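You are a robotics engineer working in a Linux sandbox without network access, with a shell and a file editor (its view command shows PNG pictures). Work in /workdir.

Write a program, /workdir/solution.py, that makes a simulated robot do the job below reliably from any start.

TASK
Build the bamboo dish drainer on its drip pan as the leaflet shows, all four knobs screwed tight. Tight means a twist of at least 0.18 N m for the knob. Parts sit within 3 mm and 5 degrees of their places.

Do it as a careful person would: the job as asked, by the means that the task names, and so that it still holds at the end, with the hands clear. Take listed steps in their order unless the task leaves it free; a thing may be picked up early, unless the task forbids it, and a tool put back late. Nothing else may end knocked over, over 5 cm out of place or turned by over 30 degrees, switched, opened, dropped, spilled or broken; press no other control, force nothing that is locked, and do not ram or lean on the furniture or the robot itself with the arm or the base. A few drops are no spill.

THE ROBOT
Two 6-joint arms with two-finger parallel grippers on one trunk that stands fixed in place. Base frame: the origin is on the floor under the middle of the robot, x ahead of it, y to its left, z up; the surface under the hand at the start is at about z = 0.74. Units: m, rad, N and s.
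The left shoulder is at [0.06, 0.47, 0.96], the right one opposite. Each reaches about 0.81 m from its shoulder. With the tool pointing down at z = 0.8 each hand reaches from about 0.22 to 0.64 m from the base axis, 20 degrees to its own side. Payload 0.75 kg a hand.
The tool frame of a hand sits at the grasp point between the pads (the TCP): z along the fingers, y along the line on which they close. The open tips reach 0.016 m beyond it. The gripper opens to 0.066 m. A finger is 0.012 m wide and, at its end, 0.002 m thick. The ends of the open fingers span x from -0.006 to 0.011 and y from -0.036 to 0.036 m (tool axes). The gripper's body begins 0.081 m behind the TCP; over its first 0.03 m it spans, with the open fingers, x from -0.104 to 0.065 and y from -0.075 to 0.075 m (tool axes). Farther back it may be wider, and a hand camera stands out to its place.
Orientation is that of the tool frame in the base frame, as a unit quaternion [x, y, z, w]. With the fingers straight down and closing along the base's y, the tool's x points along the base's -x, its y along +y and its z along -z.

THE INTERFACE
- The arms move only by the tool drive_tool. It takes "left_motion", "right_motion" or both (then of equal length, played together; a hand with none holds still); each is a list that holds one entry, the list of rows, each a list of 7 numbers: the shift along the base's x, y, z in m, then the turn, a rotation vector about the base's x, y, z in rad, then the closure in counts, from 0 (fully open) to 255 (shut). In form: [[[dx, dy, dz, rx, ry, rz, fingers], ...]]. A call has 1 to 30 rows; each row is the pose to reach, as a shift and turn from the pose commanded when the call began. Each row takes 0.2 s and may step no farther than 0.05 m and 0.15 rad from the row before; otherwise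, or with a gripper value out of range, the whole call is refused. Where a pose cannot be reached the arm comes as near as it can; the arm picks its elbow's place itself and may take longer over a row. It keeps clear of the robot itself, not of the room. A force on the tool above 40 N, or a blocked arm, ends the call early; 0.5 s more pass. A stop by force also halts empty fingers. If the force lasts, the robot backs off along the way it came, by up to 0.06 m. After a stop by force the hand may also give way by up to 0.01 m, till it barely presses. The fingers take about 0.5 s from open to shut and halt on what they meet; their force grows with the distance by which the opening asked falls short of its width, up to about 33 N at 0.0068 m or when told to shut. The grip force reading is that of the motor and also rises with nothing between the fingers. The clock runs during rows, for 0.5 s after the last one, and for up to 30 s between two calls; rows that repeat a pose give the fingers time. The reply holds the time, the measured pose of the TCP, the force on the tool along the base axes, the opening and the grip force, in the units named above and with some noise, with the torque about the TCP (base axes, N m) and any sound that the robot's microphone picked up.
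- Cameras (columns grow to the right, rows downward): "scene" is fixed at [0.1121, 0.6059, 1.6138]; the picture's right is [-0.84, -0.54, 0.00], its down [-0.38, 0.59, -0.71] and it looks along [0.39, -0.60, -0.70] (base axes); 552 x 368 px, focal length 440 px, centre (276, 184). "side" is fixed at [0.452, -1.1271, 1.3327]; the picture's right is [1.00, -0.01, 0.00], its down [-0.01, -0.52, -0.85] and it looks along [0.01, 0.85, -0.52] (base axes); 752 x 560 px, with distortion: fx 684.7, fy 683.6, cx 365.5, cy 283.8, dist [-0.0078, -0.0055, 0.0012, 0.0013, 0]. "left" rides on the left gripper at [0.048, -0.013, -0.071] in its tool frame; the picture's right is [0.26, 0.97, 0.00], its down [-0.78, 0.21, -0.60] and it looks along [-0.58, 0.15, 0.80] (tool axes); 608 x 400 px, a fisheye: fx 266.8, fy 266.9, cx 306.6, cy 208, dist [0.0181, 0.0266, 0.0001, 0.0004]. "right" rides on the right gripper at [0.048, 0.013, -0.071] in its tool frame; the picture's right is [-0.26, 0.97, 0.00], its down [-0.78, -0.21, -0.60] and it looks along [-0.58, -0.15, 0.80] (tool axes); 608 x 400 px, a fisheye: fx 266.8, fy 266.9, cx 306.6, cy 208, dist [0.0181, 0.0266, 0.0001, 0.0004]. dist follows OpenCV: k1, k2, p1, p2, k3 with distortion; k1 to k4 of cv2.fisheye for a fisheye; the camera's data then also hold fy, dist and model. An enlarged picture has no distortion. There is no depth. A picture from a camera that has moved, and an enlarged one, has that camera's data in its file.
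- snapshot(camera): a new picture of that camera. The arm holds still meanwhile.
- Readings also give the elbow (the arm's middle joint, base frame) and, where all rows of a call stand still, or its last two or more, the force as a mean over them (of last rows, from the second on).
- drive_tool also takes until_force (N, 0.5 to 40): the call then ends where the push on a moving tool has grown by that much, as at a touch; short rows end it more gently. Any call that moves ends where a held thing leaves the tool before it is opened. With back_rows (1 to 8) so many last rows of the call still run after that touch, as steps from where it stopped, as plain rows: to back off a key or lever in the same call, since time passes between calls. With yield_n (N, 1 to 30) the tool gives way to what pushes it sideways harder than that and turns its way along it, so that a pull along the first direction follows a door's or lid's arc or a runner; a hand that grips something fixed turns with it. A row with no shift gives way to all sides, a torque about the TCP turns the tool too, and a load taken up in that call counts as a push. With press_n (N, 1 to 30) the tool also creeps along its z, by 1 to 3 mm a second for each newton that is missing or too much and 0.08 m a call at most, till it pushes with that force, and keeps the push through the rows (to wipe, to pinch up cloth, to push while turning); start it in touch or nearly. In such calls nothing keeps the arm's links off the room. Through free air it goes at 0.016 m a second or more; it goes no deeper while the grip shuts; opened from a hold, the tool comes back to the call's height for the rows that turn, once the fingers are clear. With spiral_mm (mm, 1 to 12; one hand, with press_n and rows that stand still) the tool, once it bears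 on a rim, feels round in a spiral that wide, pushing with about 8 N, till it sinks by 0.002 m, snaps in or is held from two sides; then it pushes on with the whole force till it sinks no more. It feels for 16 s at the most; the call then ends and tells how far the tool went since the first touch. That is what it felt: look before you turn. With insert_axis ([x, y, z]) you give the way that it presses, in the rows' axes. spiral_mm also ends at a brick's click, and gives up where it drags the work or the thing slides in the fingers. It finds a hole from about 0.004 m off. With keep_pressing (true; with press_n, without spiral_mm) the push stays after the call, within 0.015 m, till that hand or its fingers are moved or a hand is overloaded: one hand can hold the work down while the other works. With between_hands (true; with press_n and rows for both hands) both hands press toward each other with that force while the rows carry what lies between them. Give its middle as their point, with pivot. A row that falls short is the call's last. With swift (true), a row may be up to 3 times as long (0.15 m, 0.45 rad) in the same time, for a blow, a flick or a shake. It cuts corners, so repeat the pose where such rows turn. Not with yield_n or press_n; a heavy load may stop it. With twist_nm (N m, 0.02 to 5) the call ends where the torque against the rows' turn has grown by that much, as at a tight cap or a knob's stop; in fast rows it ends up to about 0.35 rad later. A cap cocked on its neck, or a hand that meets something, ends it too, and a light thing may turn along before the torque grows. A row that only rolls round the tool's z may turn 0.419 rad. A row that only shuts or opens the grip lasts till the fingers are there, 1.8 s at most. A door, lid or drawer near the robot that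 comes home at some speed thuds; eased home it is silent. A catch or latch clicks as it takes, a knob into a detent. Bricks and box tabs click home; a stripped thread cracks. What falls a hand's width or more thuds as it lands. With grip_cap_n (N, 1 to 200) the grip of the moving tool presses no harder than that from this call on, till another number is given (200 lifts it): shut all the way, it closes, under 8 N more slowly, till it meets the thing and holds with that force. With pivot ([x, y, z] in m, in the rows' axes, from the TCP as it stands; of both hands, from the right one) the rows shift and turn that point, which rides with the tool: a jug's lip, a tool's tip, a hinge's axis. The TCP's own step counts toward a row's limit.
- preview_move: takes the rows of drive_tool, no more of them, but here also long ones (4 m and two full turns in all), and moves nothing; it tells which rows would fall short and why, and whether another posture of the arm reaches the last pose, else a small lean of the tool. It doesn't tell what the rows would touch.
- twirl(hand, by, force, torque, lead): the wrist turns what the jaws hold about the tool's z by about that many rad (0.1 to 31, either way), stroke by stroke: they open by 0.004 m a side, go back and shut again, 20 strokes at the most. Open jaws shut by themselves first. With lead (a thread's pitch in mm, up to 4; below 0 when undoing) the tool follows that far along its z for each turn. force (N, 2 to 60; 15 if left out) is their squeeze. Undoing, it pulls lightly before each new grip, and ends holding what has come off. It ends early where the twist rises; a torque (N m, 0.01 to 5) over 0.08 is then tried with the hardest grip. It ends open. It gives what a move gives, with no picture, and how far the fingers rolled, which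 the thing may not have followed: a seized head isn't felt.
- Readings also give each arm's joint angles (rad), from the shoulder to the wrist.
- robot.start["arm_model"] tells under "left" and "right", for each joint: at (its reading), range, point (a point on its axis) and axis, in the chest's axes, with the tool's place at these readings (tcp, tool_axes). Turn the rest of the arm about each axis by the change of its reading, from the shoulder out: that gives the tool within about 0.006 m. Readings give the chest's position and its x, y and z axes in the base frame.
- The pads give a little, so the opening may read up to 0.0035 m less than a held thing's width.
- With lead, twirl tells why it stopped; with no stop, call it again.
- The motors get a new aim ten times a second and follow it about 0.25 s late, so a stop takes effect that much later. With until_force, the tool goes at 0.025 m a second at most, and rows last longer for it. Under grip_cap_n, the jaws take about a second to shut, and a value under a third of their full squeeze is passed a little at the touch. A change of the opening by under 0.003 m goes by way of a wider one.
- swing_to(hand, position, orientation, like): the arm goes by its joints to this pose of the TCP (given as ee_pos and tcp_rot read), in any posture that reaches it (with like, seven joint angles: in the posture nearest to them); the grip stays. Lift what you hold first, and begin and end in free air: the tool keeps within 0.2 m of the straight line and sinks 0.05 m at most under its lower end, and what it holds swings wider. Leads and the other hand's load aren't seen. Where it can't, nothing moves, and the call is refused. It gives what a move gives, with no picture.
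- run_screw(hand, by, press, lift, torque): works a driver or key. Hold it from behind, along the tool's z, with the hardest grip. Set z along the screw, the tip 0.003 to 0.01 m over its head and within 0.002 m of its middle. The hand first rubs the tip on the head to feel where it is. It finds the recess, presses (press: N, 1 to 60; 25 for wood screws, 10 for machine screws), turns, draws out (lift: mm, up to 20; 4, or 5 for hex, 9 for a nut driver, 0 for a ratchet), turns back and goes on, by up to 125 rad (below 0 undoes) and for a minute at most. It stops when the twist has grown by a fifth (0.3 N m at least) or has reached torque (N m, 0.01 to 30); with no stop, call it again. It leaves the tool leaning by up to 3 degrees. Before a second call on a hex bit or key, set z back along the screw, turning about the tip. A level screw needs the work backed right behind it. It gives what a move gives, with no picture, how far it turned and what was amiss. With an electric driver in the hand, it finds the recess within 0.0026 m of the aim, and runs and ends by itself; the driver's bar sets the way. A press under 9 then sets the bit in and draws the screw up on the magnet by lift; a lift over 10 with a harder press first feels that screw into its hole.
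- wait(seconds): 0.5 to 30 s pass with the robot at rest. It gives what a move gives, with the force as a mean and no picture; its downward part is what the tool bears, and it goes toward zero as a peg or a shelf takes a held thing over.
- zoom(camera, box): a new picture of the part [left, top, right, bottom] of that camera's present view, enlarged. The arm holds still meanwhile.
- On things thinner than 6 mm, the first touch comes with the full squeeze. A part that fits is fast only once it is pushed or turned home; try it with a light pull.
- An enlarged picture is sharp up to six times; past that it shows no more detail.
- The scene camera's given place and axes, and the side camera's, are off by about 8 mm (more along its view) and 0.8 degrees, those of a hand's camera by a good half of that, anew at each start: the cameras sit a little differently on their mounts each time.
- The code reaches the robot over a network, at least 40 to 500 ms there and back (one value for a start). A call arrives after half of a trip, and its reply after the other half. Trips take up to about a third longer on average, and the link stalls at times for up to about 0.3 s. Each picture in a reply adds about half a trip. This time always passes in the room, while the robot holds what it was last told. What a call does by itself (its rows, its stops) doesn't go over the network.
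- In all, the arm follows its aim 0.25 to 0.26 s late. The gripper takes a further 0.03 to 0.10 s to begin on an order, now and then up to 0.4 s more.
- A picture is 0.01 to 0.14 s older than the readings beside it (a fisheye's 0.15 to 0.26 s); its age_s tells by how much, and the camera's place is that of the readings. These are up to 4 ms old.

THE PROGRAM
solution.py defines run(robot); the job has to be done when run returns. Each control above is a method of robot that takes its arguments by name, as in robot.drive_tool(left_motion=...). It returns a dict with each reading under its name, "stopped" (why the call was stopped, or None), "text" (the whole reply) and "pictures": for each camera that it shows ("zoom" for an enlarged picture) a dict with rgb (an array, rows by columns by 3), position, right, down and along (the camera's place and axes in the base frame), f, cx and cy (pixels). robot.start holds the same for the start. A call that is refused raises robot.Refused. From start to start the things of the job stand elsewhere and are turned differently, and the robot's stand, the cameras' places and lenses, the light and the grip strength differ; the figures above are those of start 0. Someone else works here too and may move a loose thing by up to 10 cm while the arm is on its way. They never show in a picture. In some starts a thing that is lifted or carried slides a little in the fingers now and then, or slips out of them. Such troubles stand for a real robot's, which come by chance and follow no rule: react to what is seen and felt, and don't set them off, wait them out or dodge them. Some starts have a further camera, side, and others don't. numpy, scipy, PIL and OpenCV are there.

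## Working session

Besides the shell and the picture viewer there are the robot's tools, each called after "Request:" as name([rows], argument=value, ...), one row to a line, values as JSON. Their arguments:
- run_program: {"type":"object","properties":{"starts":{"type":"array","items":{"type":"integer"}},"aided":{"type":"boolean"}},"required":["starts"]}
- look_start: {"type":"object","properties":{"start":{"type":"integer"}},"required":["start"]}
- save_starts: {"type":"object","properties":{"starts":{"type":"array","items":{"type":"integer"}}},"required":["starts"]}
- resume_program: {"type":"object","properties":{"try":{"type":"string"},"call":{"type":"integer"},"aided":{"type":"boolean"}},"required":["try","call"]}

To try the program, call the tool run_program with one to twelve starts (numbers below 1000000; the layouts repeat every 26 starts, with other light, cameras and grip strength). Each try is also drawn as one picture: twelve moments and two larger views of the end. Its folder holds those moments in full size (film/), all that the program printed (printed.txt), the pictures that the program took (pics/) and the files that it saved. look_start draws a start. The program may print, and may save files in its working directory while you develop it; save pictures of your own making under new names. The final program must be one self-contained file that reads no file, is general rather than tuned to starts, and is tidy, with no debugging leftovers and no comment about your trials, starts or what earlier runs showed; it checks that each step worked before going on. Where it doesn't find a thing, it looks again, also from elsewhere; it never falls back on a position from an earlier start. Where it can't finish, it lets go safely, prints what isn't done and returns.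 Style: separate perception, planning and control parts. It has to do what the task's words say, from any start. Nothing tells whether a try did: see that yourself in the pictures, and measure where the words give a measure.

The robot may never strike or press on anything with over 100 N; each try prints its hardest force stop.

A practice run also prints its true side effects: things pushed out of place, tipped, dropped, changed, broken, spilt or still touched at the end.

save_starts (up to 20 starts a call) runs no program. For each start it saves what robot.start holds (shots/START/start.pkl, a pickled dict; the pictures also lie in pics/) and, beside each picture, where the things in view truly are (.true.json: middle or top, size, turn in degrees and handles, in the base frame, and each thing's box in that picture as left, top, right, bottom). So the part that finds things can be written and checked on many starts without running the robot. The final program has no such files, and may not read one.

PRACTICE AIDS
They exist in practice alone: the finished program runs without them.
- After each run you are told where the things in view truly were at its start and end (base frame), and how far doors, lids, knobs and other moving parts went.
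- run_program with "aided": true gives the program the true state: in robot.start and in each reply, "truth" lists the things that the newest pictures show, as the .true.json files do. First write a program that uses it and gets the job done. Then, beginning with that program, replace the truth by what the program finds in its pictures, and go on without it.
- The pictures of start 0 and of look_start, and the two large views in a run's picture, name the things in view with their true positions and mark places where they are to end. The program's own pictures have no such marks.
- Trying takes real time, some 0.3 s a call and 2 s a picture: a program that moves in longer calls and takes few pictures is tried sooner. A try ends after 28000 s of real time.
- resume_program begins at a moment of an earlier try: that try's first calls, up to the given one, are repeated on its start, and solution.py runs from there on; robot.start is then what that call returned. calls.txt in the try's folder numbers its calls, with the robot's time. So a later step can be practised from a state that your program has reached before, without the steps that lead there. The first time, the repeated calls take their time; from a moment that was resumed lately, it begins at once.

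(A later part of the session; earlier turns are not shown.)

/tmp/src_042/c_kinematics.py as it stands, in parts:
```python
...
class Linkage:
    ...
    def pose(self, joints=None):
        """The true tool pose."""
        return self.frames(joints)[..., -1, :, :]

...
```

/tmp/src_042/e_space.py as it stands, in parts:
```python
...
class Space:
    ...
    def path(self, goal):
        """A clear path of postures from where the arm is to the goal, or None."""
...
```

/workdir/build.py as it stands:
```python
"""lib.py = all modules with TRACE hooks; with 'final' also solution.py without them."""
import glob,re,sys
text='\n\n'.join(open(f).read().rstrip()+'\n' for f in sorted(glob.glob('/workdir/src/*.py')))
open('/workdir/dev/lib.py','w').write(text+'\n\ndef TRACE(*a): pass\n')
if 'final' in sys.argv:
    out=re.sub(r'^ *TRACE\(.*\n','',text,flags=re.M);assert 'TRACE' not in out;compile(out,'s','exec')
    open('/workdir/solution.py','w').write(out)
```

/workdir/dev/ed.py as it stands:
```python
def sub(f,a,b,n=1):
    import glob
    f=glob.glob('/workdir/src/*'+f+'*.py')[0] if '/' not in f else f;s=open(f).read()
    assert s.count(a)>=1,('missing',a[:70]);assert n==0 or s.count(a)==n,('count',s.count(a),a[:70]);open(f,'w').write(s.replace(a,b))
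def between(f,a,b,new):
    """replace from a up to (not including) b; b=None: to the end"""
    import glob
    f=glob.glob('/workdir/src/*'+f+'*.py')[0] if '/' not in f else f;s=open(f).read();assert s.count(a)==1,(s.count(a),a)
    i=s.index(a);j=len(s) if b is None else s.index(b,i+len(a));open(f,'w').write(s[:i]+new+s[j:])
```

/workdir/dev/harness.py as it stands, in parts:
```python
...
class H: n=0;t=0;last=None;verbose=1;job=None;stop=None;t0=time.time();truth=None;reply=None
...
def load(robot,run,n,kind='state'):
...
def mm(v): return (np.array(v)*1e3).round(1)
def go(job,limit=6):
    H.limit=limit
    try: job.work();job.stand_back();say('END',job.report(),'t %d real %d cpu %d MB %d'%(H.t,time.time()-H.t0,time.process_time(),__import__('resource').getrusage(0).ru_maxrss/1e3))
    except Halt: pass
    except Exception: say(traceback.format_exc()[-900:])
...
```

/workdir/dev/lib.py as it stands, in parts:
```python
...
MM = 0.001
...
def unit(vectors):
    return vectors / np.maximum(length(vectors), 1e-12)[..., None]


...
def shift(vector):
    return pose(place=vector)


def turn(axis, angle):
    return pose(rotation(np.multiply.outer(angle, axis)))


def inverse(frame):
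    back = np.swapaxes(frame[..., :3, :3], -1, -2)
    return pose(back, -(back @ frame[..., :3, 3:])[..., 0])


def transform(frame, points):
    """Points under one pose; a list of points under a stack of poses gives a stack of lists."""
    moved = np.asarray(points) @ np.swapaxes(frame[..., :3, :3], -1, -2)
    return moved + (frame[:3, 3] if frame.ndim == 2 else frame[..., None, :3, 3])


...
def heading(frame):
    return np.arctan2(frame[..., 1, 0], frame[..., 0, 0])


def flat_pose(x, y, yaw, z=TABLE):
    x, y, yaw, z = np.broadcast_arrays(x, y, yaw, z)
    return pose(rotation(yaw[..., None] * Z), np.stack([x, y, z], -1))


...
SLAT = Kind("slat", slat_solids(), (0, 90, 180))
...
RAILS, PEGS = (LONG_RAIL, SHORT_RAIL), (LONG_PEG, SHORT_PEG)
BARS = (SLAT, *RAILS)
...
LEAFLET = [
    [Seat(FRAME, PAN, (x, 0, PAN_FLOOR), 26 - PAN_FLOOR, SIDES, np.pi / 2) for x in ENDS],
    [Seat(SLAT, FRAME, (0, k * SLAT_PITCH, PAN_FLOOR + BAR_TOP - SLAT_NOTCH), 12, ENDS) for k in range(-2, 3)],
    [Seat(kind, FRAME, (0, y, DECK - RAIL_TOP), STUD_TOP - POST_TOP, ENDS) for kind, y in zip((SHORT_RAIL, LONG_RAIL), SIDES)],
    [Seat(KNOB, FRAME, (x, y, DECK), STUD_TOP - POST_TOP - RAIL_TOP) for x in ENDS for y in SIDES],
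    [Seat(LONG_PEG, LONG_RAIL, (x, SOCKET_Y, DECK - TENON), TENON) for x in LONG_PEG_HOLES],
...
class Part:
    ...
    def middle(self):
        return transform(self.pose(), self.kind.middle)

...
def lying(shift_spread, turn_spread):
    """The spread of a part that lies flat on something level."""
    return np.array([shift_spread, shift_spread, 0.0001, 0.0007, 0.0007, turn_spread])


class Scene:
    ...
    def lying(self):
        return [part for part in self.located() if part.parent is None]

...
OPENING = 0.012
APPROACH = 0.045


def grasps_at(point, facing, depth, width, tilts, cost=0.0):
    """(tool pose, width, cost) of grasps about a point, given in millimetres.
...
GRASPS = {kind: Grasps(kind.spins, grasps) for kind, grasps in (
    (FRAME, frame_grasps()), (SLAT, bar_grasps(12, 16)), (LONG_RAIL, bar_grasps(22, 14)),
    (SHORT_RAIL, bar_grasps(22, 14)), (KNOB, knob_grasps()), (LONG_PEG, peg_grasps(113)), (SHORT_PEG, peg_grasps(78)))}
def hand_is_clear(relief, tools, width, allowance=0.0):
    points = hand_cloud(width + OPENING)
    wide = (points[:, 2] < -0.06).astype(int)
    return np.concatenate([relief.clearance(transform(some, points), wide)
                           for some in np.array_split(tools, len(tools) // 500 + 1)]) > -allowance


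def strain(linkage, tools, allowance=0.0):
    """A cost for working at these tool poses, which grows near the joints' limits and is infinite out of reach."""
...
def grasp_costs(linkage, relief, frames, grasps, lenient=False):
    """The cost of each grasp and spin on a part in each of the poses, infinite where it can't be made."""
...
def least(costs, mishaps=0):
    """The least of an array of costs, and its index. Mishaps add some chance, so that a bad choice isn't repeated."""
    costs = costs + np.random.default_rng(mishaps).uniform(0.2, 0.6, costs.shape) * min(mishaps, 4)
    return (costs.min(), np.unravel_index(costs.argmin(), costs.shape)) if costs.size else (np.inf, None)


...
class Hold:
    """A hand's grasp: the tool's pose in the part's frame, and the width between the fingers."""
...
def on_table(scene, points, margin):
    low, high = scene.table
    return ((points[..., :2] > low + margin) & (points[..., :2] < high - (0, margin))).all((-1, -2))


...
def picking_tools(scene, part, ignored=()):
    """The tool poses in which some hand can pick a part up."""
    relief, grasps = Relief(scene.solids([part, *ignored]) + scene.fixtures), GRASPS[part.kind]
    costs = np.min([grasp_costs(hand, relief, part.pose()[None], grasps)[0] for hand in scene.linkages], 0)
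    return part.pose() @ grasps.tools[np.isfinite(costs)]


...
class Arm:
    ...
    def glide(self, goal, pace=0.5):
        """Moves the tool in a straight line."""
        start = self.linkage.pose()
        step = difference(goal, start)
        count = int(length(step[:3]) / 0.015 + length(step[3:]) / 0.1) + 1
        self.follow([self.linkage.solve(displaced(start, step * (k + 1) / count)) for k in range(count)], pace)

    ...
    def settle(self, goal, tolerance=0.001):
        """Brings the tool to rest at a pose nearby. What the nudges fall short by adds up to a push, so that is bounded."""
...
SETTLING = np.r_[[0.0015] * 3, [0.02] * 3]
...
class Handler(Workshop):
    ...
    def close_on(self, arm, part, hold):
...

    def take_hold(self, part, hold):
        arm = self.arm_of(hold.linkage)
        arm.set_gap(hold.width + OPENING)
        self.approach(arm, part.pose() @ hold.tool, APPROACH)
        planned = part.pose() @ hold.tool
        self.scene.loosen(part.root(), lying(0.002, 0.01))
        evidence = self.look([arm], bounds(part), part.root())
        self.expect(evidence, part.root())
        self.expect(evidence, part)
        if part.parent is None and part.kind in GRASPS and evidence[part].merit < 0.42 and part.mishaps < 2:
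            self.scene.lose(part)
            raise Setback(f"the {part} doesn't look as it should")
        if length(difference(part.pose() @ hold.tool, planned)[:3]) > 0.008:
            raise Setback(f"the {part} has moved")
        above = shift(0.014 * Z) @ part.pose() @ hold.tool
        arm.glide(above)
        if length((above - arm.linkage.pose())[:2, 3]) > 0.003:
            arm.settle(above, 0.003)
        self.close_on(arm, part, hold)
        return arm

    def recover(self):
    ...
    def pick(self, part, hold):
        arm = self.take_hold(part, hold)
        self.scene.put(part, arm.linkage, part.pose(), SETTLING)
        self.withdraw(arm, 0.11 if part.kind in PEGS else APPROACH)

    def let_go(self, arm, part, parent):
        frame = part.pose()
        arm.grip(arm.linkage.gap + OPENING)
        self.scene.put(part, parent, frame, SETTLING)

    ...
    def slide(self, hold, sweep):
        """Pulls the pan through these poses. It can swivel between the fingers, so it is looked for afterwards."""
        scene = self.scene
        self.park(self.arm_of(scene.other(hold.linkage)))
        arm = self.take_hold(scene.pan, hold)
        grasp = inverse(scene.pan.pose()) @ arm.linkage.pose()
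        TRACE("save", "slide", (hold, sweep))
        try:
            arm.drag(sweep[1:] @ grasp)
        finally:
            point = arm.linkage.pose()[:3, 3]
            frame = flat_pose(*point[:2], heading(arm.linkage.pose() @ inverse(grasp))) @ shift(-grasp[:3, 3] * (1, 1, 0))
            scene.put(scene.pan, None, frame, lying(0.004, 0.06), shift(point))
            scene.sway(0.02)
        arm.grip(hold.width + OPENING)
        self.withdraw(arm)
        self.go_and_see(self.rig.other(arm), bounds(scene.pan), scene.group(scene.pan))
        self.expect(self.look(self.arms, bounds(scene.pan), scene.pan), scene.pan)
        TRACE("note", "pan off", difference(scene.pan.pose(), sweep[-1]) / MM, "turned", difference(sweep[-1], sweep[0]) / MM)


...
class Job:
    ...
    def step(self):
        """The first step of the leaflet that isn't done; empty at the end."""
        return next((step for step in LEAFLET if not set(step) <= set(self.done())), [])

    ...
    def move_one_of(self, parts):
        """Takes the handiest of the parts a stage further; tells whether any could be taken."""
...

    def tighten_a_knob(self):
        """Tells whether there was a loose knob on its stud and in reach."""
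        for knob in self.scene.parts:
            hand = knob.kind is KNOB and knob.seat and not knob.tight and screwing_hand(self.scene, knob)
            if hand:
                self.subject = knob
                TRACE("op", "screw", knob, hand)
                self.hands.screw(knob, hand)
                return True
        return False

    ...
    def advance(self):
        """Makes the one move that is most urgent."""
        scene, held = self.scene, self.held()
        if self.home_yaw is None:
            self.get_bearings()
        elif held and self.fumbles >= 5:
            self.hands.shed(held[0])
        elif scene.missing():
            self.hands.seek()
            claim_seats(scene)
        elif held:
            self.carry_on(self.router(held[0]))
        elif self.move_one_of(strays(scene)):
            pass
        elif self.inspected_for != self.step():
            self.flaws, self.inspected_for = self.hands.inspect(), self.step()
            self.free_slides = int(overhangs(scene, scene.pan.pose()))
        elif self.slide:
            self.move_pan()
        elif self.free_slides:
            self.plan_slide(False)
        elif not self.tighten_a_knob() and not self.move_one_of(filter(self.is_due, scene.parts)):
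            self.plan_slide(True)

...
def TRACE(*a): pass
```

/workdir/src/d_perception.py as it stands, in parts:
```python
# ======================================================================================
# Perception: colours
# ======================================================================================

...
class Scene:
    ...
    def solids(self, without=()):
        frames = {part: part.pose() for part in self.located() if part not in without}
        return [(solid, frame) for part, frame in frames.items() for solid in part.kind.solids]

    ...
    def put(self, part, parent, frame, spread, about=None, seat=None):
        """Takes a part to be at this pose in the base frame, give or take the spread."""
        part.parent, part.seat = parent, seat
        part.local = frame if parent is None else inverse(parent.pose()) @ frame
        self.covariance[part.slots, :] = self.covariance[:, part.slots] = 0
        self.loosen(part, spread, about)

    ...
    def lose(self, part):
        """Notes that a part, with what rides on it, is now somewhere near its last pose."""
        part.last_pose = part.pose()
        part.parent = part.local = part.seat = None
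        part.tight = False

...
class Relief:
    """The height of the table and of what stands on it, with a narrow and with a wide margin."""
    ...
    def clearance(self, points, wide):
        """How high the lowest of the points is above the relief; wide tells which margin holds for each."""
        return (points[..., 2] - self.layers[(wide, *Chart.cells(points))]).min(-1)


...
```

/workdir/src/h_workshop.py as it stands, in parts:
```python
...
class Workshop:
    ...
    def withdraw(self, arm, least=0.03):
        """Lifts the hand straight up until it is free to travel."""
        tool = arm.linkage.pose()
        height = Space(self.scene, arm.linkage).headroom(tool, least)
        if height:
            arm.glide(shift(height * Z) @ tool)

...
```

```bash
cd /workdir && grep -E "OP|SETBACK|INJECT|END" runs/044_start263/log.txt | cut -c1-110 | tail -62 | head -36; sed -n '/^class Arm/,/^class Rig/p' src/g_control.py
```

```text
[34] OP pick slat (0.56,0.16,-179) L2/12 t 57 real 114 cpu 27
[42] OP leg slat (0.56,0.16,-179) ('(0.52,0.28,-179)', 135, None) t 96 real 156 cpu 27
[43] INJECTED drop slat [556.9 170.8 791.8]
[44] SETBACK dropped
[54] OP pick knob (0.36,-0.04,-167) R2/0 t 114 real 180 cpu 35
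[63] OP leg knob (0.36,-0.04,-167) ('(0.38,-0.27,86)', 237, None) t 135 real 192 cpu 36
[70] OP pick three-peg rail (0.40,-0.08,-90) R2/0 t 145 real 212 cpu 41
[79] OP leg three-peg rail (0.40,-0.09,-90) ('(0.48,-0.56,-27)', 85, None) t 164 real 245 cpu 42
[86] OP pick slat (0.54,0.09,-178) L32/12 t 175 real 259 cpu 46
[93] OP leg slat (0.54,0.09,-178) ('(0.49,0.28,-179)', 6, None) t 193 real 271 cpu 46
[94] INJECTED drop slat [543.3 157.7 830.7]
[95] SETBACK dropped
[106] OP pick slat (0.59,0.12,-176) L2/24 t 215 real 293 cpu 52
[113] OP leg slat (0.59,0.13,-176) ('(0.60,0.31,-163)', 87, None) t 230 real 301 cpu 53
[114] INJECTED drop slat [589.3 126.2 838.2]
[115] SETBACK dropped
[125] OP pick knob (0.39,0.13,-129) L1/0 t 248 real 322 cpu 59
[132] OP leg knob (0.39,0.13,-129) ('(0.39,0.27,-172)', 140, None) t 266 real 331 cpu 60
[139] OP pick slat (0.62,0.13,-176) L27/24 t 273 real 341 cpu 61
[149] OP leg slat (0.62,0.13,-177) ('(0.62,0.28,179)', 63, None) t 288 real 349 cpu 62
[156] SETBACK the pan's way can't be cleared
[157] OP slide drip pan (0.57,-0.09,-87) ('R52/12', '(0.42,-0.02,-90)') t 300 real 365 cpu 68
[174] OP pick end frame (0.62,-0.43,4) R85/45 t 330 real 387 cpu 72
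[180] OP leg end frame (0.62,-0.43,3) ('(0.42,-0.13,179)', 1, None) t 344 real 395 cpu 72
[203] OP pick end frame (0.59,-0.28,9) R12/90 t 375 real 426 cpu 74
[213] OP leg end frame (0.59,-0.28,9) ('(0.62,-0.39,-51)', False, None) t 389 real 434 cpu 74
[220] OP pick end frame (0.62,-0.39,-51) R85/45 t 397 real 441 cpu 74
[227] OP leg end frame (0.62,-0.39,-51) ('(0.42,0.10,179)', 0, None) t 408 real 448 cpu 74
[254] OP pick slat (0.56,0.25,-179) L2/12 t 441 real 481 cpu 76
[261] OP leg slat (0.56,0.25,179) ('(0.36,-0.02,89)', 0, None) t 453 real 489 cpu 76
[285] OP pick slat (0.64,0.21,176) L2/24 t 479 real 519 cpu 77
[294] OP leg slat (0.63,0.21,176) ('(0.39,-0.02,89)', 0, None) t 493 real 527 cpu 77
[319] OP pick slat (0.62,0.28,179) L2/12 t 524 real 560 cpu 78
[325] OP leg slat (0.62,0.28,179) ('(0.42,-0.02,89)', 0, None) t 536 real 569 cpu 80
[360] OP slide drip pan (0.42,-0.02,-90) ('R2/12', '(0.43,-0.03,-87)') t 575 real 618 cpu 86
[377] OP slide drip pan (0.43,-0.03,-86) ('R52/12', '(0.42,-0.02,-90)') t 605 real 647 cpu 90
class Arm:
    """Moves one arm to true poses, allowing for its sag and for the friction in its joints.

    A joint stays put until its aim is LAG beyond where it would come to rest without friction.
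    """

    COMPLIANCE = np.array([10, 2.45, 2.4, 13, 8, 45]) * 1e-3
    LAG = np.array([2.5, 11, 6, 3, 3, 2]) * 1e-3
    MASSES = ((1, UPPER_ARM / 2, 0.8), (2, FOREARM * Z / 2, 0.73), (6, np.array([-0.015, 0, -0.11]), 0.8))

    def __init__(self, rig, linkage):
        self.rig, self.linkage, self.name = rig, linkage, linkage.name
        self.slack = np.zeros(6)
        self.closure, self.twist = 0, 0.0

    def take_readings(self, reply):
        tool = pose(Rotation.from_quat(reply[self.name + "_tcp_rot"]).as_matrix(), reply[self.name + "_ee_pos"])
        joints = self.linkage.read_joints(tool)
        self.slack = np.clip(self.slack + self.linkage.joints - joints, -self.LAG, self.LAG)
        self.linkage.joints, self.linkage.gap = joints, reply[self.name + "_finger_gap"]
        self.twist = -tool[:3, 2] @ reply[self.name + "_torque"]

    def sag(self, joints):
        frames = self.linkage.frames(joints)
        torques = np.zeros(6)
        for link, centre, mass in self.MASSES:
            moments = np.cross(transform(frames[link], centre) - frames[:6, :3, 3], -9.81 * mass * Z)
            torques += (moments * Linkage.axes(frames)).sum(1) * (np.arange(6) <= link)
        return self.COMPLIANCE * torques

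    def aim(self):
        """The joint angles that the motors are aiming at, as far as the readings tell."""
        return self.linkage.joints - self.sag(self.linkage.joints) + self.slack

    def drive(self, aims, pace):
        """Sends the motors' aim through these joint angles, in rows as long as the pace allows."""
        def span(a, b):
            step = difference(a, b)
            return max(length(step[:3]) / 0.045, length(step[3:]) / 0.14)

        aim, before = self.aim(), self.linkage.joints
        corners = [self.linkage.read_pose(joints) for joints in (aim, *aims)]
        marks = np.cumsum([0] + [span(a, b) + 1e-6 for a, b in itertools.pairwise(corners)])
        places = np.interp(np.linspace(0, marks[-1], int(marks[-1] / pace) + 2), marks, np.arange(len(marks)))
        tools = [displaced(corners[int(k)], k % 1 * difference(corners[int(k) + 1], corners[int(k)]))
                 for k in places[:-1]] + 2 * [corners[-1]]
        for first in range(0, len(tools) - 1, 30):
            rows = tools[first + 1:first + 31]
            stopped = self.send([difference(tool, tools[first]) for tool in rows])["stopped"]
            TRACE("short", span(rows[-1], self.linkage.read_pose(self.aim())))
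            if stopped or span(rows[-1], self.linkage.read_pose(self.aim())) > 1.2:
                self.slack = np.zeros(6)
                raise Setback(f"the {self.name} arm was stopped: {stopped or 'it fell short of its aim'}")
        moved = self.linkage.joints - before
        way = np.sign(aims[-1] - (aim, *aims)[-2])
        return way, moved, aims[-1] + self.sag(self.linkage.joints) - self.linkage.joints

    def steer(self, aims, pace):
        way, moved, slack = self.drive(aims, pace)
        sliding = (len(aims) > 1) | (moved * way > 0.004)
        self.slack = np.where(sliding, way * self.LAG, np.clip(slack, -self.LAG, self.LAG))

    def send(self, steps, closures=None, **options):
        rows = [[*map(float, step), closure] for step, closure in zip(steps, closures or itertools.repeat(self.closure))]
        return self.rig.call("drive_tool", **{self.name + "_motion": [rows]}, **options)

    def follow(self, path, pace=1.0):
        """Moves the joints along a path of postures."""
        aims, slack = [], self.slack
        for before, joints in itertools.pairwise([self.linkage.joints, *path]):
            slack = np.clip(slack + 6 * (joints - before), -self.LAG, self.LAG)
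            aims.append(joints - self.sag(joints) + slack)
        self.drive(aims, pace)
        self.slack = slack
        TRACE("follow", self, path[-1])

    def glide(self, goal, pace=0.5):
        """Moves the tool in a straight line."""
        start = self.linkage.pose()
        step = difference(goal, start)
        count = int(length(step[:3]) / 0.015 + length(step[3:]) / 0.1) + 1
        self.follow([self.linkage.solve(displaced(start, step * (k + 1) / count)) for k in range(count)], pace)

    def drag(self, tools):
        """Pulls something over the table through these poses. The arm trails, so the aim leads and at last gives way again."""
        self.follow(self.linkage.solve(tools), 0.25)
        excess = np.zeros(3)
        for pulls_left in (3, 2, 1, 0):
            behind = (tools[-1] - self.linkage.pose())[:3, 3] * (1, 1, 0)
            excess += behind
            TRACE("note", "behind", behind[:2] / MM, self.twist, self.linkage.gap)
            if length(behind) < 0.003 or length(excess) > 0.05 or not pulls_left:
                break
            self.shift_aim(behind)
        self.shift_aim(-excess)

    def nudge(self, wanted, point, pace=0.25):
        """Moves a point that rides on the tool by a small way. The aim is only shifted, since it turns in coarse steps."""
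        linkage = self.linkage
        jacobian = linkage.jacobian(linkage.joints)
        to_joints = np.linalg.inv(jacobian)[:, :3]
        to_point = adjoint(shift(linkage.pose()[:3, 3] - point))[:3] @ jacobian
        step = np.zeros(3)
        for _ in range(40):
            slack = self.slack + to_joints @ step
            step += 0.6 * (wanted - to_point @ (slack - np.clip(slack, -self.LAG, self.LAG)))
        self.steer([linkage.read_joints(shift(step) @ linkage.read_pose(self.aim()))], pace)

    def settle(self, goal, tolerance=0.001):
        """Brings the tool to rest at a pose nearby. What the nudges fall short by adds up to a push, so that is bounded."""
        excess = np.zeros(3)
        for _ in range(5):
            error = difference(goal, self.linkage.pose())
            TRACE("settle", self, error)
            if length(error[3:]) > 0.03:
                self.glide(goal)
            elif length(error[:3] * (1, 1, 0.7)) > tolerance:
                self.nudge(error[:3], goal[:3, 3])
            else:
                return
            excess += (goal - self.linkage.pose())[:3, 3]
            if length(excess) > 0.018:
                self.shift_aim(-excess)
                raise Setback(f"the {self.name} hand is held up")

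    def shift_aim(self, way):
        self.send(np.linspace(0, np.r_[way, 0, 0, 0], 4)[1:])

    def roll(self, angle):
        """Rolls the tool gently by a small angle, and returns the twist against it."""
        axis = self.linkage.read_pose(self.aim())[:3, 2]
        self.send(np.linspace(0, np.r_[0, 0, 0, angle * axis], 3)[1:])
        return self.twist

    def set_gap(self, gap):
        """The fingers take this gap during the next move."""
        self.closure = int(np.clip(255 * (1 - gap / 0.0655), 0, 255))

    def easing(self):
        """The shift of the aim that takes the slack out of the joints, so that a jolt won't move the tool."""
        step = -self.linkage.jacobian(self.linkage.joints)[:3] @ self.slack
        self.slack = np.zeros(6)
        return step

    def grip(self, gap, squeeze=FULL_SQUEEZE):
        step, before = np.r_[self.easing(), 0, 0, 0], self.closure
        self.set_gap(gap)
        self.send([step, step], [before, self.closure], grip_cap_n=squeeze)

    def stroke(self, gap, angle, rise=0.0, stride=0.4, squeeze=FULL_SQUEEZE, **options):
        """Sets the fingers, lifts the aim and rolls the tool, as far as one call goes; tells whether the twist ended the roll."""
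        axis, before, step = self.linkage.read_pose(self.aim())[:3, 2], self.closure, self.easing()
        rolls = np.linspace(0, angle, int(np.ceil(abs(angle) / stride)) + 1)[:28]
        self.set_gap(gap)
        reply = self.send(2 * [np.r_[step, 0, 0, 0]] + [np.r_[step + rise * Z, roll * axis] for roll in rolls],
                          [before] + [self.closure] * (len(rolls) + 1), grip_cap_n=squeeze, **options)
        lifting = np.linalg.inv(self.linkage.jacobian(self.linkage.joints))[:, 2]
        self.slack = np.clip(lifting * rise * (not reply["stopped"]), -self.LAG, self.LAG)
        if reply["stopped"] and "torque" not in reply["stopped"]:
            raise Setback(f"the {self.name} arm was stopped: {reply['stopped']}")
        return bool(reply["stopped"])


class Rig:
```

```bash
cd /workdir && ls runs/044_start263/state_3[4-6]*.pkl && cat > dev/v2.py <<'EOF'
import sys; sys.path.insert(0,'/workdir/dev')
from harness import *
lib.TRACE=lambda *a:None
job,_=load(None,'044_start263',360);s=job.scene
L=[p for p in s.lying() if p.kind is SLAT]
for p in L: print(p,mm(p.middle()),np.degrees(heading(p.pose())).round(1),p.pose()[2,:3].round(2),len(picking_tools(s,p)))
a,b=L[:2]
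print(mm(transform(inverse(a.pose())@b.pose(),SLAT.bounds)))
EOF
cd dev && python3 v2.py; sed -n '/^class Relief/,/^class Space/p' ../src/e_space.py; grep -n "def hand_cloud" -B3 -A16 ../src/*.py | cut -d- -f3-; grep -n "^FINGER\|def hand_solids" -A14 ../src/c_kinematics.py | cut -d- -f2- | head -50
```

```text
runs/044_start263/state_34.pkl
runs/044_start263/state_348.pkl
runs/044_start263/state_360.pkl
runs/044_start263/state_369.pkl
slat [558.6 169.4 747.8] -178.9 [-0.  0.  1.] 0
slat [545.3 156.1 747.5] 1.2 [-0.    0.04  1.  ] 0
[[ 146.5   18.8    0.2]
 [ 146.4   19.5   16.1]
 [ 146.5    6.8    0.7]
 [ 146.5    7.5   16.7]
 [-119.5   18.4   -1.4]
 [-119.6   19.1   14.6]
 [-119.4    6.4   -0.8]
 [-119.5    7.1   15.1]]
FINGER_CLOUD, HAND_CLOUD = cloud([FINGER], 0.007), cloud(HAND, 0.018)


../src/e_space.py:8:def hand_cloud(gap):
    finger = FINGER_CLOUD + Y * gap / 2
    return np.vstack([finger, finger * (1, -1, 1), HAND_CLOUD])


def hand_balls(gap):
    """Centres and radii of balls that cover the hand."""
    fingers = [(2, side * (gap / MM / 2 + y), z, radius) for side in (-1, 1)
               for y, z, radius in ((2, 10, 7), (6, -4, 13), (10, -22, 20), (13, -50, 28))]
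    balls = np.array(fingers + [(0, -55, -85, 32), (0, 0, -85, 32), (0, 55, -85, 32), (42, 0, -85, 33), (-95, 0, -116, 40),
                                (-55, 0, -116, 40), (-5, 0, -125, 45), (-5, 0, -175, 45)]) * MM
    return balls[:, :3], balls[:, 3]


class Space:
    """Tells where an arm, with its load, has room: above the relief and away from the other arm."""

6:FINGER_TIP, FINGER_MIDDLE, FULL_OPENING = 0.016, 0.0025, 0.066
JOINT_LOW = np.array([-2.0, -1.2, 0.5, -1.9, 0.3, -2.9])
JOINT_HIGH = np.array([2.0, 1.17, 2.7, 1.9, 2.1, 2.9])
CAMERA_MOUNTS = {
    "left": pose(rotation([-0.5438, -0.4183, 1.2639]), [0.0479, -0.0127, -0.0715]),
    "right": pose(rotation([-0.4479, -0.5825, 1.7596]), [0.0480, 0.0127, -0.0708]),
}
2, 7), (0, 2), (16,)) + box((-25, 30), (3, 24), (-42,)) + box((-17, 22), (4, 25), (-75,)), "robot")
HAND = [Solid(corners, "robot") for corners in (
    box((-20, 22), (-75, 75), (-97, -74)), box((20, 65), (-24, 24), (-96, -73)),
    box((-118, -40), (-25, 25), (-138, -95)), box((-40, 25), (-27, 27), (-222, -86)))]
LINK = Solid(box((-28, 28), (-32, 32), (-20, 320)), "robot")


class Linkage:
    """An arm's geometry, with the errors of its readings as far as they have been learnt.

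    The errors are six joint offsets, a twist of the shoulder and a twist of the camera's mount.
    """

    SPREAD = np.r_[0.015, 0.02, 0.02, 0.04, 0.04, 0.06, [0.004] * 3, 0.004, 0.004, 1e-4, [0.005] * 3, [0.006] * 3]
```

```bash
cd /workdir/dev && python3 - <<'EOF'
from ed import *
sub('f_grasps','''# ======================================================================================
# Planning: where the pan should stand
''','''def plan_shove(scene, part):
    """The hold in which shut fingers push a hemmed-in bar by its end to where it can be gripped, and the way; or None."""
    relief, here, options = Relief(scene.solids([part]) + scene.fixtures), part.pose(), []
    for yaw, distance in itertools.product((0, np.pi), (0.06, 0.09, 0.12)):
        lane = flat_pose(*part.middle()[:2], heading(here) + yaw) @ shift(np.linspace(-RUN_UP * X, distance * X, 12))
        way, front = distance * lane[0, :3, 0], transform(lane, part.kind.high * X + 0.007 * Z)
        if not on_table(scene, front, 0.02) or relief.clearance(front, 0) < 0:
            continue
        fetching = min(grasp_costs(hand, relief, shift([way]) @ here, GRASPS[part.kind]).min() for hand in scene.linkages)
        for hand, aside in itertools.product(scene.linkages, (0, -3, 3)):
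            for tool, _, cost in grasps_at((part.kind.low[0] / MM - 8, aside, 10), np.eye(4), 4, 0, range(-24, 25, 12)):
                if hand_is_clear(relief, lane @ tool, -OPENING, 0.0025).all():
                    hold = Hold(hand, inverse(here) @ lane[0] @ tool, -OPENING)
                    options.append((fetching + cost + strain(hand, lane @ tool).max(), hold, way))
    cost, *plan = min(options, key=lambda option: option[0], default=[np.inf])
    return plan if np.isfinite(cost) else None


# ======================================================================================
# Planning: where the pan should stand
''')
sub('f_grasps','''APPROACH = 0.045
''','''APPROACH = 0.045
RUN_UP = 0.015
''')
sub('i_handling','''    def take_hold(self, part, hold):
        arm =''','''    def reach_for(self, part, hold):
        """Brings a hand to just above its hold, checking on the way that the part still lies there."""
        arm =''')
sub('i_handling','''        self.close_on(arm, part, hold)
        return arm
''','''        return arm
''')
sub('i_handling','''        arm = self.take_hold(part, hold)
        self.scene.put(part, arm.linkage, part.pose(), SETTLING)
        self.withdraw(arm, 0.11 if part.kind in PEGS else APPROACH)
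''','''        arm = self.reach_for(part, hold)
        self.close_on(arm, part, hold)
        self.scene.put(part, arm.linkage, part.pose(), SETTLING)
        self.withdraw(arm, 0.11 if part.kind in PEGS else APPROACH)

    def shove(self, part, hold, way):
        """Pushes a bar along the table with the shut fingers. It then has to be found again."""
        arm = self.reach_for(part, hold)
        start = part.pose() @ hold.tool
        arm.settle(start)
        self.scene.put(part, None, shift(way) @ part.pose(), SETTLING)
        self.scene.lose(part)
        arm.glide(shift(way + RUN_UP * unit(way)) @ start, 0.25)
        self.withdraw(arm)
''')
sub('i_handling','''        arm = self.take_hold(scene.pan, hold)
''','''        arm = self.reach_for(scene.pan, hold)
        self.close_on(arm, scene.pan, hold)
''')
sub('j_job','''    def tighten_a_knob(self):''','''    def free_a_bar(self):
        """Tells whether a bar that is due lay too tight against something to be gripped, and could be shoved out."""
        for part in filter(self.is_due, self.scene.lying()):
            plan = part.kind in BARS and not len(picking_tools(self.scene, part)) and plan_shove(self.scene, part)
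            if plan:
                self.subject = part
                TRACE("op", "pick", part, plan[0])
                self.hands.shove(part, *plan)
                return True
        return False

    def tighten_a_knob(self):''')
sub('j_job','''        elif not self.tighten_a_knob() and not self.move_one_of(filter(self.is_due, scene.parts)):''',
'''        elif not (self.tighten_a_knob() or self.move_one_of(filter(self.is_due, scene.parts)) or self.free_a_bar()):''')
EOF
cd .. && python3 build.py && grep -n "take_hold" src/*.py; grep -n "class Relief" -A34 src/*.py | cut -d- -f3-; grep -n "def lose" -A14 src/d_perception.py | cut -d- -f2-; grep -n "def flat_pose" -A5 src/*.py | cut -d- -f3-
cat >> dev/v2.py <<'EOF'
for p in L:
    t=time.time();r=plan_shove(s,p)
    print(time.time()-t,r and (r[0].linkage.name,mm(r[0].tool[:3,3]),r[0].tool[:3,2].round(2),mm(r[1])))
EOF
cd dev; python3 v2.py | tail -2
```

```text
src/d_perception.py:820:class Relief:
    """The height of the table and of what stands on it, with a narrow and with a wide margin."""

    def __init__(self, solids):
        heights = np.full(Chart.SHAPE, TABLE, np.float32)
        for solid, frame in solids:
            rows, columns = Chart.cells_under(transform(frame, solid.corners))
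            normals = solid.planes[:, :3] @ frame[:3, :3].T
            roofs = np.c_[normals, solid.planes[:, 3] - normals @ frame[:3, 3]][normals[:, 2] > 0.2]
            places = Chart.LOW + np.c_[rows, columns] * Chart.CELL
            tops = (-(places @ roofs[:, :2].T + roofs[:, 3]) / roofs[:, 2]).min(1)
            heights[rows, columns] = np.maximum(heights[rows, columns], tops)
        self.layers = np.stack([cv2.dilate(heights, np.ones((3, 3))), cv2.dilate(heights, np.ones((11, 11))) + 0.006])

    def clearance(self, points, wide):
        """How high the lowest of the points is above the relief; wide tells which margin holds for each."""
        return (points[..., 2] - self.layers[(wide, *Chart.cells(points))]).min(-1)


class Clues:
    """For each material, where a view shows more of it (+1) or less of it (-1) than of what is known to be there."""

    STEP = 4

    def __init__(self, view, scene):
        self.view, self.camera = view, view.pose()
        eye, shape = self.camera[:3, 3], tuple(view.size[::-1] // self.STEP)
        self.rays = rays = view.rays((np.indices(shape)[::-1].reshape(2, -1).T + 0.5) * self.STEP - 0.5, self.camera)
        depths, expected = cast(scene.solids() + scene.fixtures + view.robot_solids(), eye, rays)
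        fits = likeness(cv2.resize(view.colours, shape[::-1], interpolation=cv2.INTER_AREA).reshape(-1, 3))
        known = np.maximum(fits[np.arange(len(fits)), expected], fits[:, 0])[:, None]
        ground = eye + rays * (TABLE - eye[2]) / np.minimum(rays[:, 2:], -1e-6)
        on_top = ((ground[:, :2] > scene.table[0]) & (ground[:, :2] < scene.table[1] + (0.1, 0))).all(1)
        telling = (on_top | np.isfinite(depths)) & (expected != ROBOT) & (fits.argmax(1) != ROBOT)
        gains = (fits - known) / (fits.max(1, keepdims=True) + 1e-3) * telling[:, None]
417:    def lose(self, part):
        """Notes that a part, with what rides on it, is now somewhere near its last pose."""
        part.last_pose = part.pose()
        part.parent = part.local = part.seat = None
        part.tight = False

    def unknown_ground(self):
        """Solids that cover where a lost pan or block, and what rides on it, may now be."""
        result = []
        for bearer in (self.pan, self.block):
            if bearer.local is None and bearer.last_pose is not None:
                tops = [transform(part.local, part.kind.bounds)[:, 2].max() for part in self.group(bearer)[1:]]
                radius, top = length(bearer.kind.high) / MM + 100, max(tops + [bearer.kind.high[2]]) / MM
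                result.append((Solid(lathe([(radius, 0), (radius, top)]), "table"), bearer.last_pose))
        return result
src/a_geometry.py:107:def flat_pose(x, y, yaw, z=TABLE):
    x, y, yaw, z = np.broadcast_arrays(x, y, yaw, z)
    return pose(rotation(yaw[..., None] * Z), np.stack([x, y, z], -1))


class Solid:
 [-119.4    6.4   -0.8]
 [-119.5    7.1   15.1]]Traceback (most recent call last):
  File "/workdir/dev/v2.py", line 10, in <module>
    t=time.time();r=plan_shove(s,p)
                    ~~~~~~~~~~^^^^^
  File "/workdir/dev/lib.py", line 1904, in plan_shove
    if not on_table(scene, front, 0.02) or relief.clearance(front, 0) < 0:
           ~~~~~~~~^^^^^^^^^^^^^^^^^^^^
ValueError: The truth value of an array with more than one element is ambiguous. Use a.any() or a.all()
```

```bash
cd /workdir && grep -n "^def transform" -A4 src/a_geometry.py; grep -n "^class Chart" -A8 src/d_perception.py | cut -d- -f2-; cd dev && python3 - <<'EOF'
from ed import *
sub('f_grasps','''transform(lane, part.kind.high * X + 0.007 * Z)''','''transform(lane, [part.kind.high * X + 0.007 * Z])[:, 0]''')
EOF
cd .. && python3 build.py; cd dev;  python3 v2.py | tail -2
```

```text
70:def transform(frame, points):
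71-    """Points under one pose; a list of points under a stack of poses gives a stack of lists."""
72-    moved = np.asarray(points) @ np.swapaxes(frame[..., :3, :3], -1, -2)
73-    return moved + (frame[:3, 3] if frame.ndim == 2 else frame[..., None, :3, 3])
74-
575:class Chart:
    """What the views show just above the table, as seen from above: a share for each material."""

    CELL = 0.002
    LOW, HIGH = np.array([0.0, -1.1]), np.array([1.1, 0.9])
    SHAPE = tuple(((HIGH - LOW) / CELL).round().astype(int).tolist())

    def __init__(self, views, masked=(), height=0.008):
        xs, ys = (np.float32(low + self.CELL * np.arange(count)) for low, count in zip(self.LOW, self.SHAPE))
0.09127354621887207 None
0.05679440498352051 None
```

```bash
cd /workdir/dev && cat >> v2.py <<'EOF'
scene=s
for part in L:
    relief, here = Relief(scene.solids([part]) + scene.fixtures), part.pose()
    for yaw, distance in itertools.product((0, np.pi), (0.06, 0.09, 0.12)):
        lane = flat_pose(*part.middle()[:2], heading(here) + yaw) @ shift(np.linspace(-RUN_UP * X, distance * X, 12))
        way, front = distance * lane[0, :3, 0], transform(lane, [part.kind.high * X + 0.007 * Z])[:,0]
        fetching = min(grasp_costs(hand, relief, shift([way]) @ here, GRASPS[part.kind]).min() for hand in scene.linkages)
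        out=[]
        for aside in (0,-3,3,-5,5):
            out.append(sum(hand_is_clear(relief, lane @ tool, -OPENING, 0.0025).all() for tool,_,_ in grasps_at((-141, aside, 10), np.eye(4), 4, 0, range(-24, 25, 12))))
        st=[min(strain(h,lane@tool).max() for h in scene.linkages) for tool,_,_ in grasps_at((-141, 0, 10), np.eye(4), 4, 0, range(-48, 49, 24))]
        print(mm(way),on_table(scene, front, 0.02),'%.3f'%relief.clearance(front, 0),'%.2f'%fetching,out,fmt(np.array(st)))
print(scene.table)
EOF
python3 v2.py | tail -14 | sed 's/np.int64//g'
```

```text
[-60.   -1.2   0. ] True 0.007 inf [(0), (0), (0), (0), (0)] [inf inf inf inf inf inf inf inf inf inf]
[-90.   -1.8   0. ] True 0.007 0.64 [(0), (0), (0), (0), (0)] [inf inf inf inf inf inf inf inf inf inf]
[-120.    -2.4    0. ] False 0.007 0.29 [(0), (0), (0), (0), (0)] [inf inf inf inf inf inf inf inf inf inf]
[60.   1.2  0. ] True -0.094 inf [(1), (0), (2), (0), (2)] [0.1 0.1 0.1 0.1 0.0 0.0 inf 0.5 inf inf]
[90.   1.8  0. ] False -0.144 inf [(0), (0), (0), (0), (0)] [0.1 0.1 0.1 0.1 0.1 0.1 inf inf inf inf]
[120.    2.4   0. ] False -0.193 inf [(0), (0), (0), (0), (0)] [0.1 0.1 0.1 0.1 0.2 0.1 inf inf inf inf]
[60.   1.3  0. ] True -0.071 inf [(2), (2), (0), (2), (0)] [0.0 0.0 0.1 0.1 0.0 0.0 0.5 0.4 inf inf]
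[90.   1.9  0. ] False -0.121 inf [(0), (0), (0), (0), (0)] [0.0 0.0 0.1 0.1 0.1 0.1 inf inf inf inf]
[120.    2.6   0. ] False -0.170 inf [(0), (0), (0), (0), (0)] [0.0 0.0 0.1 0.1 0.1 0.1 inf inf inf inf]
[-60.   -1.3   0. ] True 0.007 inf [(0), (0), (0), (0), (0)] [inf inf inf inf inf inf inf inf inf inf]
[-90.   -1.9   0. ] False 0.007 inf [(0), (0), (0), (0), (0)] [inf inf inf inf inf inf inf inf inf inf]
[-120.    -2.6    0. ] False 0.007 0.86 [(0), (0), (0), (0), (0)] [inf inf inf inf inf inf inf inf inf inf]
[[ 0.314 -0.748]
 [ 0.768  0.45 ]]
```

```bash
cd /workdir/dev && python3 - <<'EOF'
from ed import *
between('f_grasps','def plan_shove','# ======================================================================================\n# Planning: where the pan','''def plan_drawing_out(scene, part):
    """How shut fingertips on a hemmed-in bar draw it to where it can be gripped: their hold and the way, or else None."""
    relief, here, options = Relief(scene.solids([part]) + scene.fixtures), part.pose(), []
    spine = part.kind.middle + np.linspace(-X, X, 30) * part.kind.high[0]
    top = np.r_[part.middle()[:2], transform(here, part.kind.bounds)[:, 2].max()]
    touches = grasps_at(top / MM, turn(Z, heading(here)), 0, -OPENING / MM, range(-36, 37, 12))
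    for yaw, distance in itertools.product(heading(here) + np.arange(8) * np.pi / 4, (0.03, 0.06, 0.09, 0.12)):
        way = distance * turn(Z, yaw)[:3, 0]
        shifts = shift(np.linspace(0, way, 12))
        spines = transform(shifts @ here, spine)
        if not on_table(scene, spines[-1], 0.01) or relief.clearance(spines, 0).min() < 0:
            continue
        fetching = min(grasp_costs(hand, relief, shifts[-1:] @ here, GRASPS[part.kind]).min() for hand in scene.linkages)
        for hand, (tool, width, cost) in itertools.product(scene.linkages, touches):
            if hand_is_clear(relief, shifts @ tool, width, 0.004).all():
                options.append((fetching + cost + strain(hand, shifts @ tool).max(), Hold(hand, inverse(here) @ tool, width), way))
    cost, index = least(np.array([option[0] for option in options]), part.mishaps)
    return options[index[0]][1:] if np.isfinite(cost) else None


''')
sub('f_grasps','RUN_UP = 0.015\n','')
between('i_handling','    def shove(','    def let_go','''    def draw_out(self, part, hold, way):
        """Draws a bar over the table under a light push of the shut fingertips. It then has to be found again."""
        arm = self.reach_for(part, hold)
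        touch = part.pose() @ hold.tool
        arm.settle(shift(0.004 * Z) @ touch)
        self.scene.put(part, None, shift(way) @ part.pose(), SETTLING)
        self.scene.lose(part)
        arm.glide(shift(-0.003 * Z) @ touch, 0.1)
        arm.glide(shift(way - 0.003 * Z) @ touch, 0.15)
        self.withdraw(arm)

''')
sub('j_job','plan_shove','plan_drawing_out')
sub('j_job','hands.shove(','hands.draw_out(')
sub('j_job','could be shoved out','could be drawn out')
EOF
cd .. && python3 build.py && cat > dev/v2.py <<'EOF'
import sys; sys.path.insert(0,'/workdir/dev')
from harness import *
lib.TRACE=lambda *a:None
job,_=load(None,'044_start263',360);s=job.scene
print(job.slide is None,job.free_slides)
for p in [p for p in s.lying() if p.kind is SLAT]:
    t=time.time();r=plan_drawing_out(s,p)
    print(mm(p.middle()),time.time()-t,r and (r[0].linkage.name,mm(r[0].tool[:3,3]),r[0].tool[:3,2].round(2),mm(r[1])))
EOF
cd dev; python3 v2.py; cd ..; cat > solution.py <<'EOF'
import sys; sys.path.insert(0,'/workdir/dev')
from harness import *
def run(robot):
    job,_=load(robot,'044_start263',360);job.slide=None
    H.stop=lambda name,extra: name=='step' and job.step() is LEAFLET[2]
    go(job,10)
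EOF
sed -n 359,362p runs/044_start263/calls.txt | cut -c1-100
```

```text
False 0
[558.6 169.4 747.8] 0.236785888671875 ('left', array([ 0.9,  0. , 32.3]), array([-0.21, -0.  , -0.98]), array([ -2.4, 120. ,   0. ]))
[545.3 156.1 747.5] 0.09172368049621582 None
359 576.1 s zoom
360 576.2 s zoom
361 584.4 s drive_tool
362 588.2 s drive_tool
```

```bash
cd /workdir/dev && python3 - <<'EOF'
from ed import *
sub('f_grasps','''        fetching = min(grasp_costs(hand, relief, shifts[-1:] @ here, GRASPS[part.kind]).min() for hand in scene.linkages)
        for hand, (tool, width, cost) in itertools.product(scene.linkages, touches):
            if hand_is_clear(relief, shifts @ tool, width, 0.004).all():
                options.append((fetching + cost + strain(hand, shifts @ tool).max(), Hold(hand, inverse(here) @ tool, width), way))
''','''        fetching = min(grasp_costs(hand, relief, shifts[-1:] @ here, GRASPS[part.kind]).min() for hand in scene.linkages)
        for hand, (tool, width, cost) in itertools.product(scene.linkages, touches):
            if hand_is_clear(relief, shifts @ tool, width, 0.004).all():
                cost += 4 * distance + strain(hand, shifts @ tool).max() + fetching
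                options.append((cost, Hold(hand, inverse(here) @ tool, width), way))
''')
EOF
cd .. && python3 build.py && cd dev && python3 v2.py
```

```text
False 0
[558.6 169.4 747.8] 0.1964578628540039 ('left', array([ 0.9,  0. , 32.3]), array([-0.21, -0.  , -0.98]), array([-0.6, 30. ,  0. ]))
[545.3 156.1 747.5] 0.0698385238647461 None
```

Request:
resume_program(try="044_start263", call=360, aided=true)

```text
start 263: the program ran to its end; ended at 763 s after 120 calls; force stops 0; side effects: none; picture: runs/046_start263/film.png
truly, at the start (base frame, m): drip pan middle [0.561, -0.089, 0.753], turned -87.0 degrees; end frame middle [0.595, -0.334, 0.75], turned -81.0 degrees; end frame middle [0.613, -0.491, 0.75], turned -86.0 degrees; slat middle [0.536, 0.083, 0.748], turned 1.0 degrees; slat middle [0.582, 0.122, 0.748], turned 3.0 degrees; slat middle [0.55, 0.162, 0.748], turned 0.0 degrees; slat middle [0.629, 0.207, 0.748], turned -3.0 degrees; slat middle [0.55, 0.246, 0.748], turned 0.0 degrees; four-peg rail middle [0.611, 0.433, 0.747], turned 178.0 degrees; long peg middle [0.419, -0.317, 0.803], turned -77.0 degrees; long peg middle [0.428, -0.358, 0.803], turned -77.0 degrees; long peg middle [0.438, -0.399, 0.803], turned -77.0 degrees; long peg middle [0.447, -0.44, 0.803], turned -77.0 degrees; three-peg rail middle [0.398, -0.085, 0.747], turned -90.0 degrees; short peg middle [0.383, -0.347, 0.786], turned -77.0 degrees; short peg middle [0.392, -0.388, 0.786], turned -77.0 degrees
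truly, at the end (base frame, m): drip pan middle [0.415, -0.018, 0.753], turned -90.0 degrees; end frame middle [0.416, 0.097, 0.8], turned 90.0 degrees; end frame middle [0.414, -0.132, 0.8], turned 90.0 degrees; slat middle [0.446, -0.018, 0.793], turned 89.0 degrees; slat middle [0.415, -0.017, 0.793], turned -90.0 degrees; slat middle [0.475, -0.018, 0.793], turned 89.0 degrees; slat middle [0.386, -0.018, 0.793], turned -90.0 degrees; slat middle [0.354, -0.017, 0.793], turned -91.0 degrees; four-peg rail middle [0.611, 0.433, 0.747], turned 178.0 degrees; long peg middle [0.419, -0.317, 0.803], turned -77.0 degrees; long peg middle [0.428, -0.358, 0.803], turned -77.0 degrees; long peg middle [0.438, -0.399, 0.803], turned -77.0 degrees; long peg middle [0.447, -0.44, 0.803], turned -77.0 degrees; three-peg rail middle [0.477, -0.567, 0.747], turned -28.0 degrees; short peg middle [0.383, -0.347, 0.786], turned -77.0 degrees; short peg middle [0.392, -0.388, 0.786], turned -77.0 degrees
```

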